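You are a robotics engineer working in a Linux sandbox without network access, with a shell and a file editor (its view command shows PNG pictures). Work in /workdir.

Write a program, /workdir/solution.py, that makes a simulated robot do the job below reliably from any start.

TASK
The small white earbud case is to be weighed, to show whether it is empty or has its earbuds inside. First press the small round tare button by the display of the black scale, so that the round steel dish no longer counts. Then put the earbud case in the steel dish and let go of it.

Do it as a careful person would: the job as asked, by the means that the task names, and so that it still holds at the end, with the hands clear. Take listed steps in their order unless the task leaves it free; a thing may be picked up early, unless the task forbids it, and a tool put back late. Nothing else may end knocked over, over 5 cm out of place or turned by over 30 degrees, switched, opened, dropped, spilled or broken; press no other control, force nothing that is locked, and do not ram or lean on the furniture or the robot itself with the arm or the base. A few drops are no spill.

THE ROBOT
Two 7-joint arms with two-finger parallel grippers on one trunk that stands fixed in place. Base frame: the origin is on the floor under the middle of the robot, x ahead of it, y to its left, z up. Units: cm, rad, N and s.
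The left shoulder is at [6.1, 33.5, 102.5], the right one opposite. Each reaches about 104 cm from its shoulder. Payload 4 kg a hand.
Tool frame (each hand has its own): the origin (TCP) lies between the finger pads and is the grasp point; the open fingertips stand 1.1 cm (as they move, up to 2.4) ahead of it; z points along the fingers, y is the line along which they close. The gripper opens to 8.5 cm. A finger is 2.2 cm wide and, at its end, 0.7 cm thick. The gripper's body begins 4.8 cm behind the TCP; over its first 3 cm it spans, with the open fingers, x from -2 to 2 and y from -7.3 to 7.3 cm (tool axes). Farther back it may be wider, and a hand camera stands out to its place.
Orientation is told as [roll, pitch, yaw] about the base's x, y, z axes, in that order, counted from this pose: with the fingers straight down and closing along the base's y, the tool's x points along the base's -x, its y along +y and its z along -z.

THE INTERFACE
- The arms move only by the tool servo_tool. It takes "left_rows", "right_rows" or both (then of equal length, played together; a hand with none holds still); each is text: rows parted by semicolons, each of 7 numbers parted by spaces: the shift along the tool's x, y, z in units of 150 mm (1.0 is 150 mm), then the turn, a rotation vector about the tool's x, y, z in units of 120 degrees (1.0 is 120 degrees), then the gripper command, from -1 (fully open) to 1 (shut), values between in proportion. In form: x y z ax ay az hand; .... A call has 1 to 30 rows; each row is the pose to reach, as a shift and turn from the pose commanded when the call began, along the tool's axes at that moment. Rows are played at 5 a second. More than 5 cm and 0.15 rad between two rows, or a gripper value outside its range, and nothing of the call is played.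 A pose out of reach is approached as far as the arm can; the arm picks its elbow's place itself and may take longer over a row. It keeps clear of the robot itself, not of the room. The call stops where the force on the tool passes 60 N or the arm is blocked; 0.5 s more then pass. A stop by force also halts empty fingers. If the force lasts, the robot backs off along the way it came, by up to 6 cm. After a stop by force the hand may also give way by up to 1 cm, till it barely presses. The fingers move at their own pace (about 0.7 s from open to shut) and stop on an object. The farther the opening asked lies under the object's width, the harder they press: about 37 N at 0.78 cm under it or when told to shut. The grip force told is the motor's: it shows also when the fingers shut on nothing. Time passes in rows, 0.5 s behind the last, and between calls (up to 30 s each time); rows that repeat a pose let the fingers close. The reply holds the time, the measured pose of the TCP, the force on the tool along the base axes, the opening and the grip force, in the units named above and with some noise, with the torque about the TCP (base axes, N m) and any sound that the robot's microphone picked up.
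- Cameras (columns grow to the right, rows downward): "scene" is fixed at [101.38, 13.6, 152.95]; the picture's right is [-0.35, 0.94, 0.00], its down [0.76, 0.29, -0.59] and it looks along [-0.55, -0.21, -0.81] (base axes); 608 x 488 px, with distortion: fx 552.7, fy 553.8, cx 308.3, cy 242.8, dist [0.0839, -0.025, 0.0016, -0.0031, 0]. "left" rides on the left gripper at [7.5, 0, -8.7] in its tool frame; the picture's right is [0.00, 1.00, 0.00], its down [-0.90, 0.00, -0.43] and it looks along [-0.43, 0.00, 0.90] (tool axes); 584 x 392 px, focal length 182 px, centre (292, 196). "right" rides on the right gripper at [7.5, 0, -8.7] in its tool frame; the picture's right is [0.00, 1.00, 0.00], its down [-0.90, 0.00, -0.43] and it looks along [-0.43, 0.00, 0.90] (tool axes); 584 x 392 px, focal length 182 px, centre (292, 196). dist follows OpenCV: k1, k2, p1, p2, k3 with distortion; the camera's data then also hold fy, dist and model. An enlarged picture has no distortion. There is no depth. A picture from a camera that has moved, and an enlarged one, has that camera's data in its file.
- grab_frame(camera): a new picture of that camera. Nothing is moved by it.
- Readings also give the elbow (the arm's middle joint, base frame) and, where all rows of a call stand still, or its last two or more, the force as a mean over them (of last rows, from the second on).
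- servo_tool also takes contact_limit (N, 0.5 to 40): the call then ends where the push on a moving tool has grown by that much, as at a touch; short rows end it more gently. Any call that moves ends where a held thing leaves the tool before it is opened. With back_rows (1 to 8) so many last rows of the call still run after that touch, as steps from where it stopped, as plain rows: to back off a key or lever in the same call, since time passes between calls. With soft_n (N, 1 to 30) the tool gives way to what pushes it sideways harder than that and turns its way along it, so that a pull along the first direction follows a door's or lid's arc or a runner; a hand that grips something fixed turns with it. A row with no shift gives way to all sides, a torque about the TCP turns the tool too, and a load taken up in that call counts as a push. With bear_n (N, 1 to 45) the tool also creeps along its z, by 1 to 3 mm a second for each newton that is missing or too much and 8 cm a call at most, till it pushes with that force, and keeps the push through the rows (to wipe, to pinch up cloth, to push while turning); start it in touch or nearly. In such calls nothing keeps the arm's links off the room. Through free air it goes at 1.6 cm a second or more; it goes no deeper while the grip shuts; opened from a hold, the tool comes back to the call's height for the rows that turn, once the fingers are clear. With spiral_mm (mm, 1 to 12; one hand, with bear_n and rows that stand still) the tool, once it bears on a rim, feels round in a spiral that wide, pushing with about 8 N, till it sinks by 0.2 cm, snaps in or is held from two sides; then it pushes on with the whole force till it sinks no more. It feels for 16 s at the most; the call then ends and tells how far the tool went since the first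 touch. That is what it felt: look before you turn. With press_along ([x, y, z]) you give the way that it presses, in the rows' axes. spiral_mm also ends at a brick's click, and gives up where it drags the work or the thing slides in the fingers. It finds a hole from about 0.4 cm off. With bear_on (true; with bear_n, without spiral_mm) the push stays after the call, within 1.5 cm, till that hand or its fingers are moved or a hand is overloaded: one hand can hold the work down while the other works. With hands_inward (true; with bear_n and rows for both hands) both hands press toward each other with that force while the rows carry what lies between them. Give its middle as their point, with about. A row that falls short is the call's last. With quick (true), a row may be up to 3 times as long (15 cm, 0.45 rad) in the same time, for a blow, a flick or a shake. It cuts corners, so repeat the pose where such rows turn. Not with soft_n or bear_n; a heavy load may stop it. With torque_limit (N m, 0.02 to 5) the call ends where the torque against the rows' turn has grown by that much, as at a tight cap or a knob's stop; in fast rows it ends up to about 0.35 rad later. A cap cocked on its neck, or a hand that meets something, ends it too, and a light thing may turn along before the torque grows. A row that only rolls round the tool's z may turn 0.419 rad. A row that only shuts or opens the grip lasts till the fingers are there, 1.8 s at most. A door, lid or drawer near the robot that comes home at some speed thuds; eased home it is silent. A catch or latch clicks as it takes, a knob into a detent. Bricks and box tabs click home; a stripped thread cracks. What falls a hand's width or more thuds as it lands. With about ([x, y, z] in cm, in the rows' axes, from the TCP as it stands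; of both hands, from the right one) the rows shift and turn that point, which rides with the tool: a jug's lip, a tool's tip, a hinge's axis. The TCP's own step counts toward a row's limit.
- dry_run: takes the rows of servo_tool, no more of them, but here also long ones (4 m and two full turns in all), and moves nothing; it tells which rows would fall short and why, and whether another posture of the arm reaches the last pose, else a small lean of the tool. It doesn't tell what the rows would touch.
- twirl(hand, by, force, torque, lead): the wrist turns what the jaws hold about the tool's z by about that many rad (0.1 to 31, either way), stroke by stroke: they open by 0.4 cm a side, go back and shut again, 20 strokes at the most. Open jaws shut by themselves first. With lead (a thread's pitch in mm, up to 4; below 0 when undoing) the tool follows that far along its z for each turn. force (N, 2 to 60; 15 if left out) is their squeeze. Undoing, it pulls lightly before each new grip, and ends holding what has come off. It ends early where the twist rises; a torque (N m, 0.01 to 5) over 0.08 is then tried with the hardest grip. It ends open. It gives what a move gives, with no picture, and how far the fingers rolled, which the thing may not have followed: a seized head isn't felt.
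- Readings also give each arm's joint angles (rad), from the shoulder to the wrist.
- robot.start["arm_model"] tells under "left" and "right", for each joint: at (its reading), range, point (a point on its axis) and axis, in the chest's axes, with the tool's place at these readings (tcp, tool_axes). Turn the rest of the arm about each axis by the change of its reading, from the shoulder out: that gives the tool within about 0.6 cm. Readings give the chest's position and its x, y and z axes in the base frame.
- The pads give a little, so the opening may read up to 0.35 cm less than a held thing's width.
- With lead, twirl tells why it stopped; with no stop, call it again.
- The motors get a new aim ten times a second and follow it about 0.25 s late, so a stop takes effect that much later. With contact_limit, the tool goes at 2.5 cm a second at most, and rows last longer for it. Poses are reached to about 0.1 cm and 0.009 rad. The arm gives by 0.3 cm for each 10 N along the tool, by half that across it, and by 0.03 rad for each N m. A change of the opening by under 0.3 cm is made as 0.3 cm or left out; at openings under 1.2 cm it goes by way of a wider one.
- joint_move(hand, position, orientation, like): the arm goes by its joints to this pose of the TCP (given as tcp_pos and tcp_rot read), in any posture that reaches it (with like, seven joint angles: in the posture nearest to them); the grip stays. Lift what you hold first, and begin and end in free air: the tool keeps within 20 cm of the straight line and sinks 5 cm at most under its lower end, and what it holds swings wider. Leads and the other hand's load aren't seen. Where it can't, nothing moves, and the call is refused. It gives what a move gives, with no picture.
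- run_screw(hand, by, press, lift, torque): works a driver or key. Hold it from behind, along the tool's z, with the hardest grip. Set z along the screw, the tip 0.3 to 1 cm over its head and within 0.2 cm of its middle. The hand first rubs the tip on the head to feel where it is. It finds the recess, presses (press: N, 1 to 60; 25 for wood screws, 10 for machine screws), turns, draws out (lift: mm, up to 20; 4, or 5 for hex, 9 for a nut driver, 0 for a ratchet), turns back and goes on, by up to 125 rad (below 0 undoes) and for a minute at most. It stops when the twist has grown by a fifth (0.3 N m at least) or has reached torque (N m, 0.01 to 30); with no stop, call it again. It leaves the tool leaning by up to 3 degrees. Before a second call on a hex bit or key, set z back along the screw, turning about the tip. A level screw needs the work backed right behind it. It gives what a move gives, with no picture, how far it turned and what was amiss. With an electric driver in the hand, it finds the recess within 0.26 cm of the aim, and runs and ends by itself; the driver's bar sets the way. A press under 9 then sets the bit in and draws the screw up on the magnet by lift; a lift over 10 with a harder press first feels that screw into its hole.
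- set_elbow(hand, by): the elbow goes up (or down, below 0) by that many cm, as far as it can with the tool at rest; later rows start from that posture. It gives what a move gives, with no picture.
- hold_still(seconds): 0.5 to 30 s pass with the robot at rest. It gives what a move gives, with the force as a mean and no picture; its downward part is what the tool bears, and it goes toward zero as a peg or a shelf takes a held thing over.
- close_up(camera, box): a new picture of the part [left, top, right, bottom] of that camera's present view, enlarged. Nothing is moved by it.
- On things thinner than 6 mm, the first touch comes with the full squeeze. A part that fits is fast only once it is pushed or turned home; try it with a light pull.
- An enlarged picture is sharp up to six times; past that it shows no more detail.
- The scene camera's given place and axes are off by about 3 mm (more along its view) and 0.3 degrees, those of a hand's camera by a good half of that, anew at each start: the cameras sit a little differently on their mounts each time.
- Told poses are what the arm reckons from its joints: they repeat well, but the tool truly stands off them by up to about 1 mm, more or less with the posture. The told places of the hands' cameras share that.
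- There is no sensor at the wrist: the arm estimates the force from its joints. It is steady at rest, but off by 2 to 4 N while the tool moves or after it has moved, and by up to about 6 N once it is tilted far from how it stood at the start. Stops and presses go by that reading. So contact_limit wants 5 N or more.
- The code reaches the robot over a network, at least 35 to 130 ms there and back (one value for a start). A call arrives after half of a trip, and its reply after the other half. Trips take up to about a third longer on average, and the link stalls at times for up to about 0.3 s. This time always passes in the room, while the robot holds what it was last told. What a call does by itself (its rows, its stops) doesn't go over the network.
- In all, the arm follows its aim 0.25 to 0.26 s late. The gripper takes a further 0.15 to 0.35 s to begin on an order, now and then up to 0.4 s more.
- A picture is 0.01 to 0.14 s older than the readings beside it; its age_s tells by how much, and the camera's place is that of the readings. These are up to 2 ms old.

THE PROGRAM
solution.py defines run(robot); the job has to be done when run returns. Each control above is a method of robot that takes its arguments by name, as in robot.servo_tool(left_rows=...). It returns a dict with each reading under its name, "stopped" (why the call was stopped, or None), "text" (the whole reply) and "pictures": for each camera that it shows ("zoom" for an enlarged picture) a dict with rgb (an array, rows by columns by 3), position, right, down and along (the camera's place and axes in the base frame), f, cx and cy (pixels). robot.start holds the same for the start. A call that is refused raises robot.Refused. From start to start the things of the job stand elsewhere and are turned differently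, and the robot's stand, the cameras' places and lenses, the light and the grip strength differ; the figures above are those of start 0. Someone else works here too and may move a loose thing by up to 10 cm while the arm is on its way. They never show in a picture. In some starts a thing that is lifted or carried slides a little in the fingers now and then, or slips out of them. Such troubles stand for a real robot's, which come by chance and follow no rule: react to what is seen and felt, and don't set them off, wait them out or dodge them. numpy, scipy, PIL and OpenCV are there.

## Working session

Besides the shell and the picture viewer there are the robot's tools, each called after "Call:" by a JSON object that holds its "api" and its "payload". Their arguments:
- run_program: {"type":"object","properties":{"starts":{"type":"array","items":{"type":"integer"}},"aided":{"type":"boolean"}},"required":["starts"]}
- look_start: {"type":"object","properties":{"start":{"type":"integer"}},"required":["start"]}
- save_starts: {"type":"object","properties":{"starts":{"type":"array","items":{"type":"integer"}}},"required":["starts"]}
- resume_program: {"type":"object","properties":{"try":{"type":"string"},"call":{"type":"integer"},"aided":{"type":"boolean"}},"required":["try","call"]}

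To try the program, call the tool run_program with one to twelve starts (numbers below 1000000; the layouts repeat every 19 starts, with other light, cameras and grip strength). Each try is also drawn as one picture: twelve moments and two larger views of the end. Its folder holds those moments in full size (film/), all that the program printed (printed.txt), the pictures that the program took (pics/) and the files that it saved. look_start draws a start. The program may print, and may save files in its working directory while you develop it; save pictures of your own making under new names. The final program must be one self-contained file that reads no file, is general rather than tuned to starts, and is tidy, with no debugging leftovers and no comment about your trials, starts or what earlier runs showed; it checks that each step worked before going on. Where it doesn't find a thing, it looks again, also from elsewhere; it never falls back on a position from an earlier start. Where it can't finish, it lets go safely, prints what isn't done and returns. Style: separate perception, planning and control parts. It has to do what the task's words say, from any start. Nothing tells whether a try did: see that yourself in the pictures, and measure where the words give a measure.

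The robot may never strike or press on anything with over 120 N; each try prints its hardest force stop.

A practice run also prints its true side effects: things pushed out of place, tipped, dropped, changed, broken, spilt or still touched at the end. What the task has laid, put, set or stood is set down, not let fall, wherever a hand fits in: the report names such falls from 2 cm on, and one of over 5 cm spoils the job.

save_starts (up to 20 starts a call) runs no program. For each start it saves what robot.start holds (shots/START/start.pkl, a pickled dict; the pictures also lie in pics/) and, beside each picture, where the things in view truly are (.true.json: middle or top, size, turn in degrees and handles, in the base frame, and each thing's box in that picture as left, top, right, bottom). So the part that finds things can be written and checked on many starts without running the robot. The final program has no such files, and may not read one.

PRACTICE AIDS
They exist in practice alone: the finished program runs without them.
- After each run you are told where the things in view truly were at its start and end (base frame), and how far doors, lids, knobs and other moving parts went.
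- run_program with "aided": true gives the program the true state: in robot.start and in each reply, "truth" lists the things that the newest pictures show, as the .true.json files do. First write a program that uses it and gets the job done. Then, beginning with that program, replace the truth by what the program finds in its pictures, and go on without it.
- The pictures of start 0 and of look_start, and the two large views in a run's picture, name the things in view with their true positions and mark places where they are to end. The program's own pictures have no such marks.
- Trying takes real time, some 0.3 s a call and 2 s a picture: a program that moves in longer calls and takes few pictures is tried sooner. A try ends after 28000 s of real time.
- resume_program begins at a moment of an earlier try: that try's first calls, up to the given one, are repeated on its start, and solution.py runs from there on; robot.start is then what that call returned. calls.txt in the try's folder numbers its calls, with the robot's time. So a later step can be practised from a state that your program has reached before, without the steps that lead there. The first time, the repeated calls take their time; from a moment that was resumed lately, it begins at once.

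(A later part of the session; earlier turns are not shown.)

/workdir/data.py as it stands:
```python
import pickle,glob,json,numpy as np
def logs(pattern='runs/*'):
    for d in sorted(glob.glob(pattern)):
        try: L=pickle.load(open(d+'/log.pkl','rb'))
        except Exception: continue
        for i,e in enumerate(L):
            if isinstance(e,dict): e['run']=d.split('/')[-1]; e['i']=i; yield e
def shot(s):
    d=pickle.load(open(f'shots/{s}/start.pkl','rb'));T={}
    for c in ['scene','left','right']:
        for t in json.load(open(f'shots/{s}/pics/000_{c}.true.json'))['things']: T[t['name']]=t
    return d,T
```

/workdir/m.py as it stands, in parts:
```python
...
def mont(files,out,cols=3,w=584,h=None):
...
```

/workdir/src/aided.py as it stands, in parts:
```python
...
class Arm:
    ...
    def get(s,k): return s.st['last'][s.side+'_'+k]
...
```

View /workdir/view/a.png

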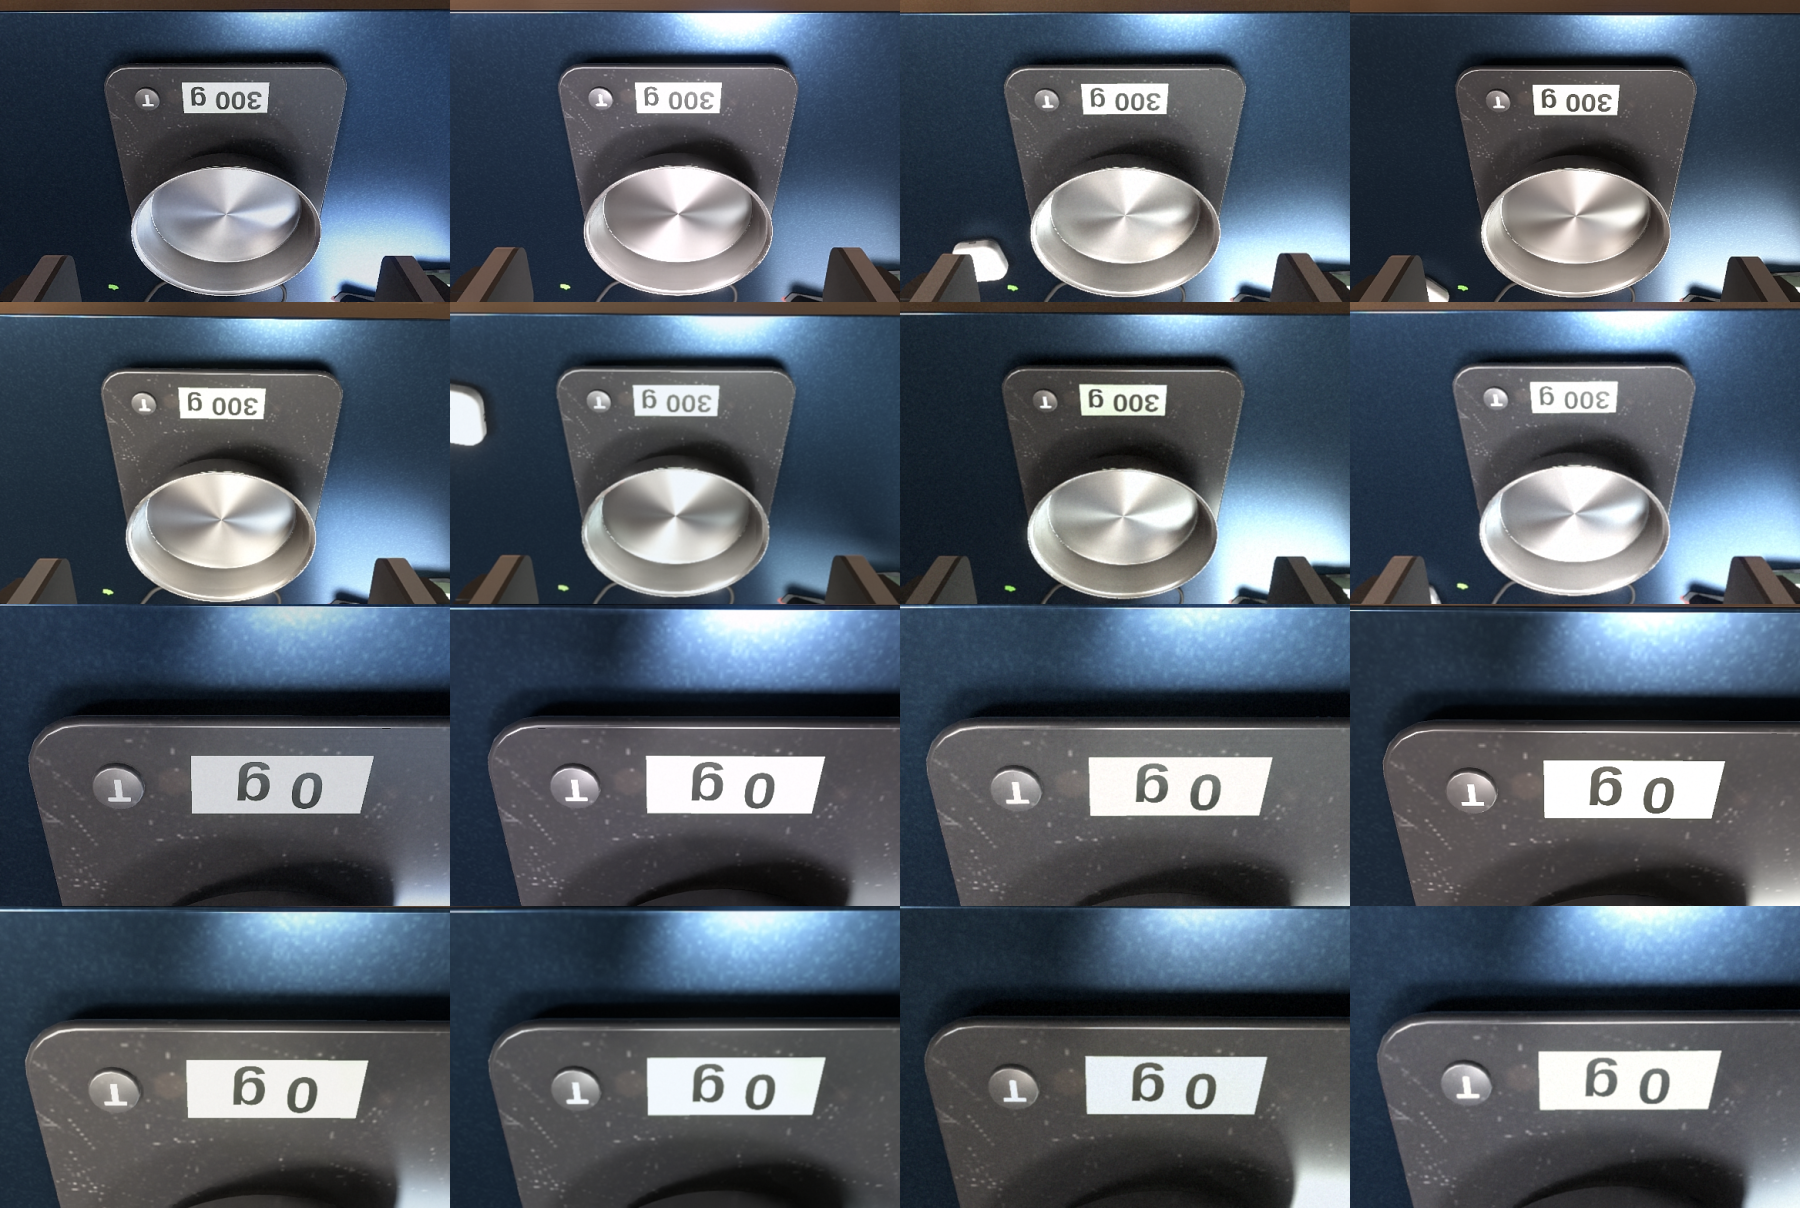

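View /workdir/view/b.png

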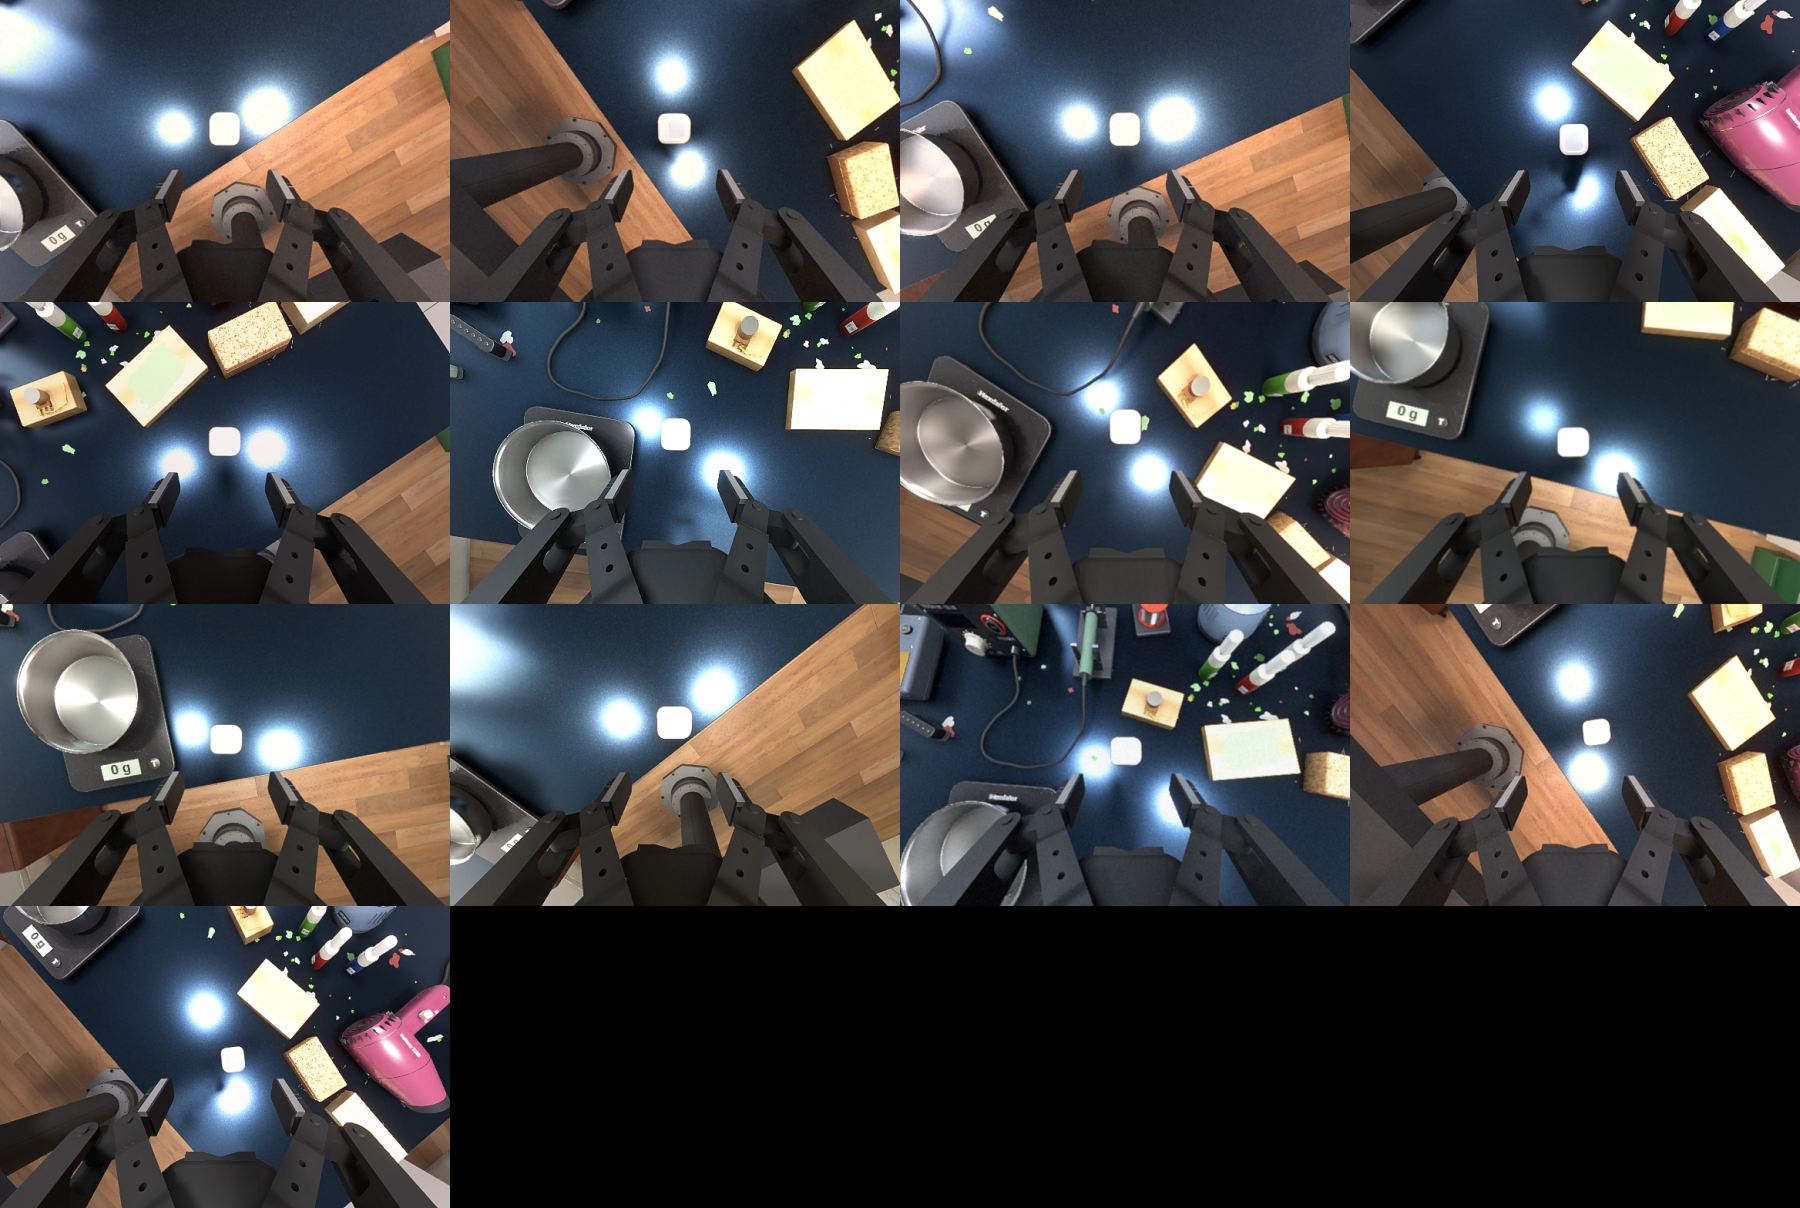

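View /workdir/view/c.png

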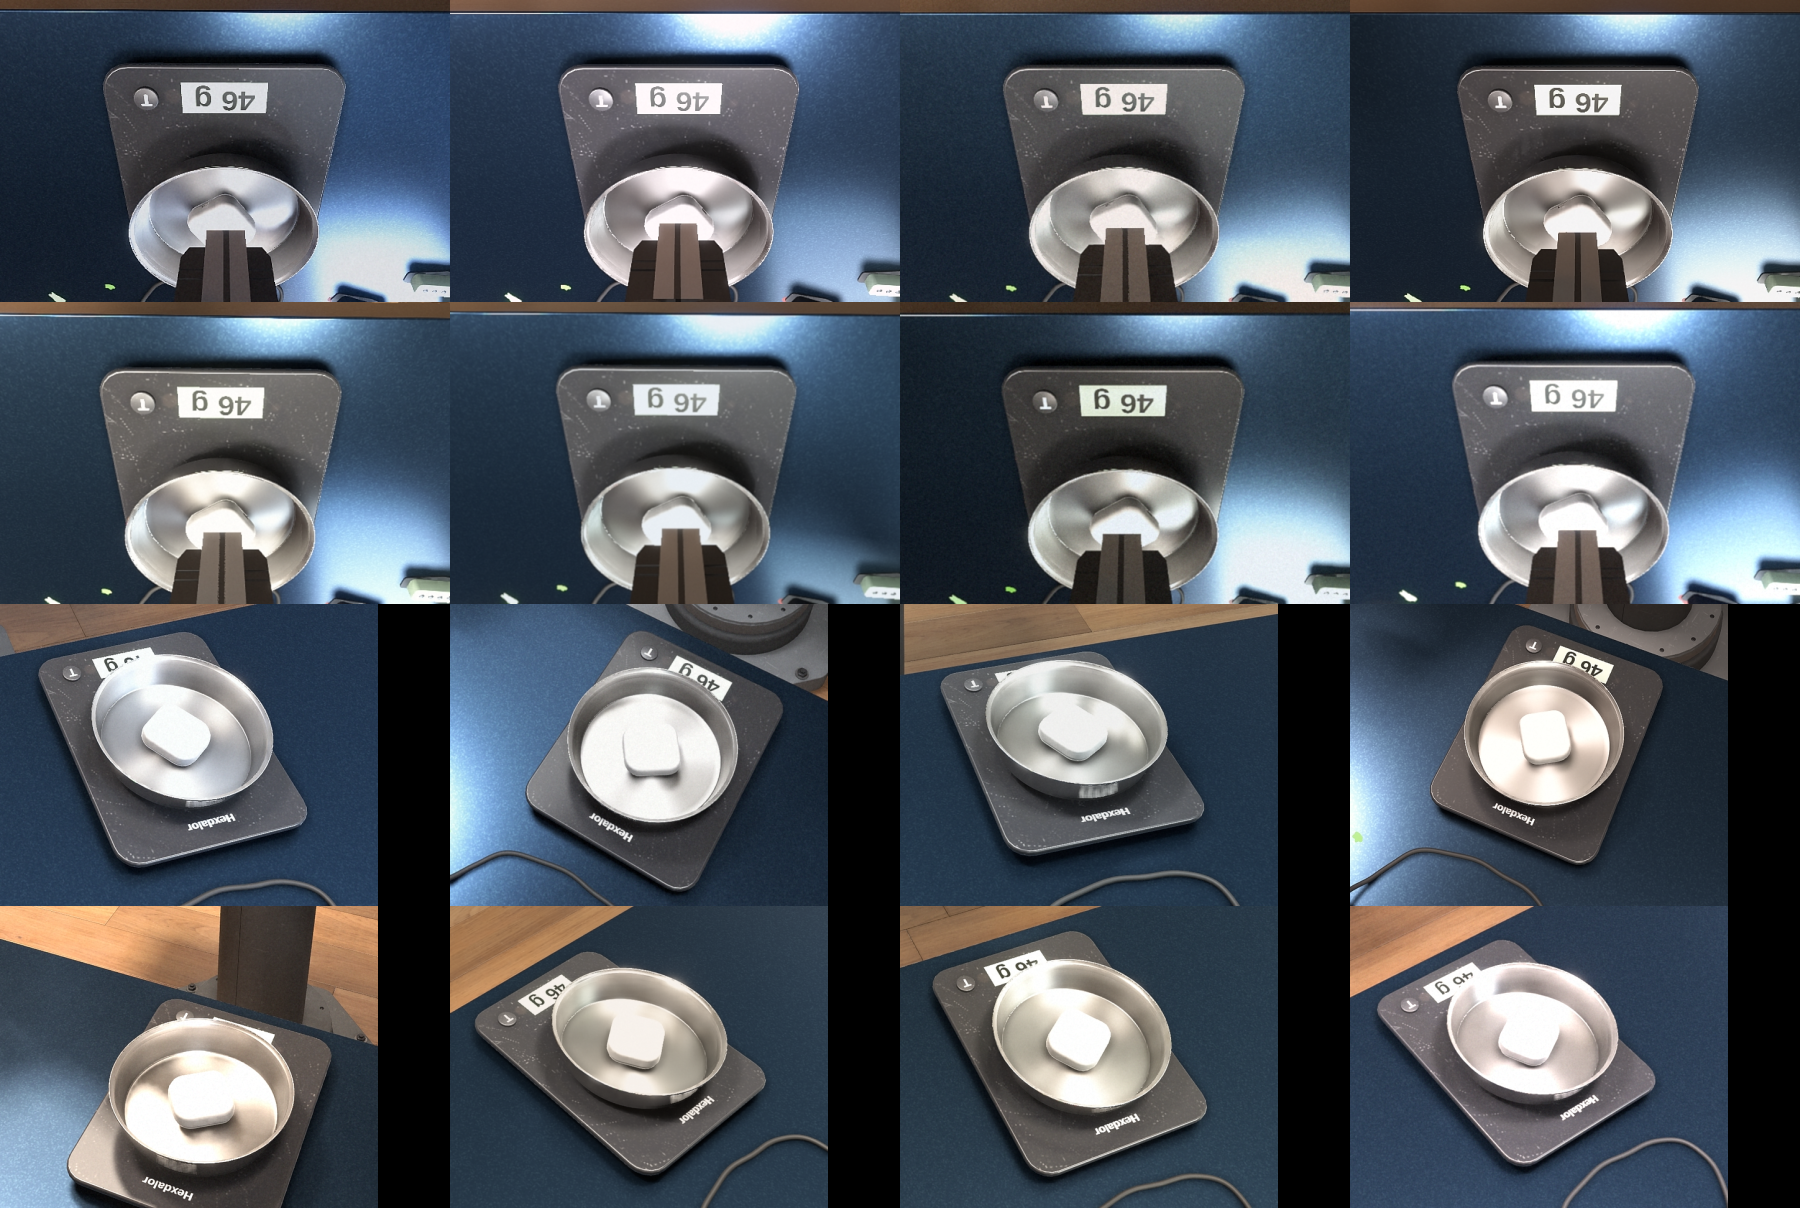

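```bash
cd /workdir; cat > src/p1_perception.py <<'E'
class View:
    """One picture together with the camera that took it."""

    def __init__(self, picture):
        self.rgb = picture["rgb"]
        self.position = np.asarray(picture["position"], float)
        self.axes = np.array([picture["right"], picture["down"], picture["along"]], float)
        self.focal = np.array([picture["f"], picture.get("fy", picture["f"])], float)
        self.centre = np.array([picture["cx"], picture["cy"]], float)
        self.dist = picture.get("dist")
        self.size = np.array(self.rgb.shape[1::-1])
        self.white = self.rgb.min(axis=2).astype(np.float32)

    def project(self, points):
        """Pixels of base-frame points; far outside the picture where they cannot be seen."""
        local = (np.asarray(points, float) - self.position) @ self.axes.T
        depth = np.maximum(local[..., 2], 1e-3)
        x, y = local[..., 0] / depth, local[..., 1] / depth
        unseen = (np.abs(x) > 3) | (np.abs(y) > 3)
        if self.dist is not None:
            k1, k2, p1, p2, k3 = self.dist
            r2 = x * x + y * y
            unseen |= r2 > 1.2
            gain = 1 + r2 * (k1 + r2 * (k2 + r2 * k3))
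            x, y = (x * gain + 2 * p1 * x * y + p2 * (r2 + 2 * x * x),
                    y * gain + p1 * (r2 + 2 * y * y) + 2 * p2 * x * y)
        pixels = np.stack([x, y], axis=-1) * self.focal + self.centre - 0.5
        return np.where(unseen[..., None], -1e4, pixels)
E
cat > meas.py <<'E'
import numpy as np,cv2
exec(open('src/p1_perception.py').read())
from data import *;from m import mont
E=list(logs('runs/004*'))
def ortho(v,c,z,h,res,yaw=0):
    g=np.arange(-h,h+1e-6,res);X,Y=np.meshgrid(g,g,indexing='ij')
    P=np.stack([c[0]+X*np.cos(yaw)-Y*np.sin(yaw),c[1]+X*np.sin(yaw)+Y*np.cos(yaw),0*X+z],-1);u=v.project(P).astype(np.float32)
    return cv2.remap(v.rgb,u[...,0],u[...,1],cv2.INTER_LINEAR)
def grid(im,h,res,step=1):
    im=np.ascontiguousarray(im[...,::-1].astype(np.uint8))
    for k in np.arange(-h,h+.01,step):
        p=int(round((k+h)/res));col=(0,0,255) if abs(k)<1e-6 else (0,160,0)
        cv2.line(im,(p,0),(p,2000),col);cv2.line(im,(0,p),(2000,p),col)
    return im
ims=[]
for tag in ['tared_zoom','panel_zoom']:
  for e in E:
    if e['tag']==tag:
        b=np.array(e['truth']['kitchen scale tare button']['centre']);o=ortho(View(e['cam']),b+[0,4,0],75.8,6,.02)
        w=o.min(2);m=(w>(np.percentile(w,95)+np.median(w))/2).astype(np.uint8);n,l,s,c=cv2.connectedComponentsWithStats(m);k=1+np.argmax(s[1:,4])
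        x0,y0,ww,hh=s[k,:4]*.02;print(tag,'disp y',round(x0+ww/2-2,2),'x',round(y0+hh/2-6,2),'size',ww,hh)
A=lambda tag,name,off,z,h,res,yaw=False:grid(np.mean([ortho(View(e['cam']),np.array(e['truth'][name]['centre'])+off,z,h,res,np.radians(e['truth'][name]['yaw']) if yaw else 0) for e in E if e['tag']==tag][:],0),h,res)
ims=[A('tared_zoom','kitchen scale tare button',[0,4,0],75.8,6,.02),A('tared_zoom','kitchen scale tare button',[0,0,0],76.1,2,4/600),A('scale_zoom','parts dish',[0,0,0],80,10,1/30)]
ims+=[A('scale_zoom','parts dish',[-2,0,0],75.8,12,1/25)]
for e in [e for e in E if e['tag']=='atgrasp'][3:5]:
    t=e['truth']['earbud case'];ims.append(grid(ortho(View(e['cam']),t['centre'],75.4,4,8/600,np.radians(t['yaw'])),4,8/600))
mont(ims,'view/a.png',3,600,600)
E
python3 meas.py
```

```text
tared_zoom disp y 5.44 x 0.11 size 6.08 2.42
tared_zoom disp y 5.6 x 0.08 size 6.04 2.44
tared_zoom disp y 5.45 x 0.14 size 6.0600000000000005 2.48
tared_zoom disp y 5.59 x 0.27 size 6.1000000000000005 2.46
tared_zoom disp y 5.27 x 0.23 size 6.1000000000000005 2.5
tared_zoom disp y 5.56 x 0.07 size 6.0 2.46
tared_zoom disp y 5.25 x 0.1 size 6.0600000000000005 2.48
tared_zoom disp y 5.39 x -0.12 size 6.0200000000000005 2.44
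panel_zoom disp y 5.45 x 0.14 size 6.1000000000000005 2.44
panel_zoom disp y 5.58 x 0.1 size 6.04 2.44
panel_zoom disp y 5.44 x 0.15 size 6.08 2.46
panel_zoom disp y 5.58 x 0.27 size 6.08 2.46
panel_zoom disp y 5.27 x 0.24 size 6.1000000000000005 2.52
panel_zoom disp y 5.55 x 0.07 size 6.0200000000000005 2.42
panel_zoom disp y 5.27 x 0.11 size 6.0600000000000005 2.46
panel_zoom disp y 5.38 x -0.09 size 6.04 2.46
```

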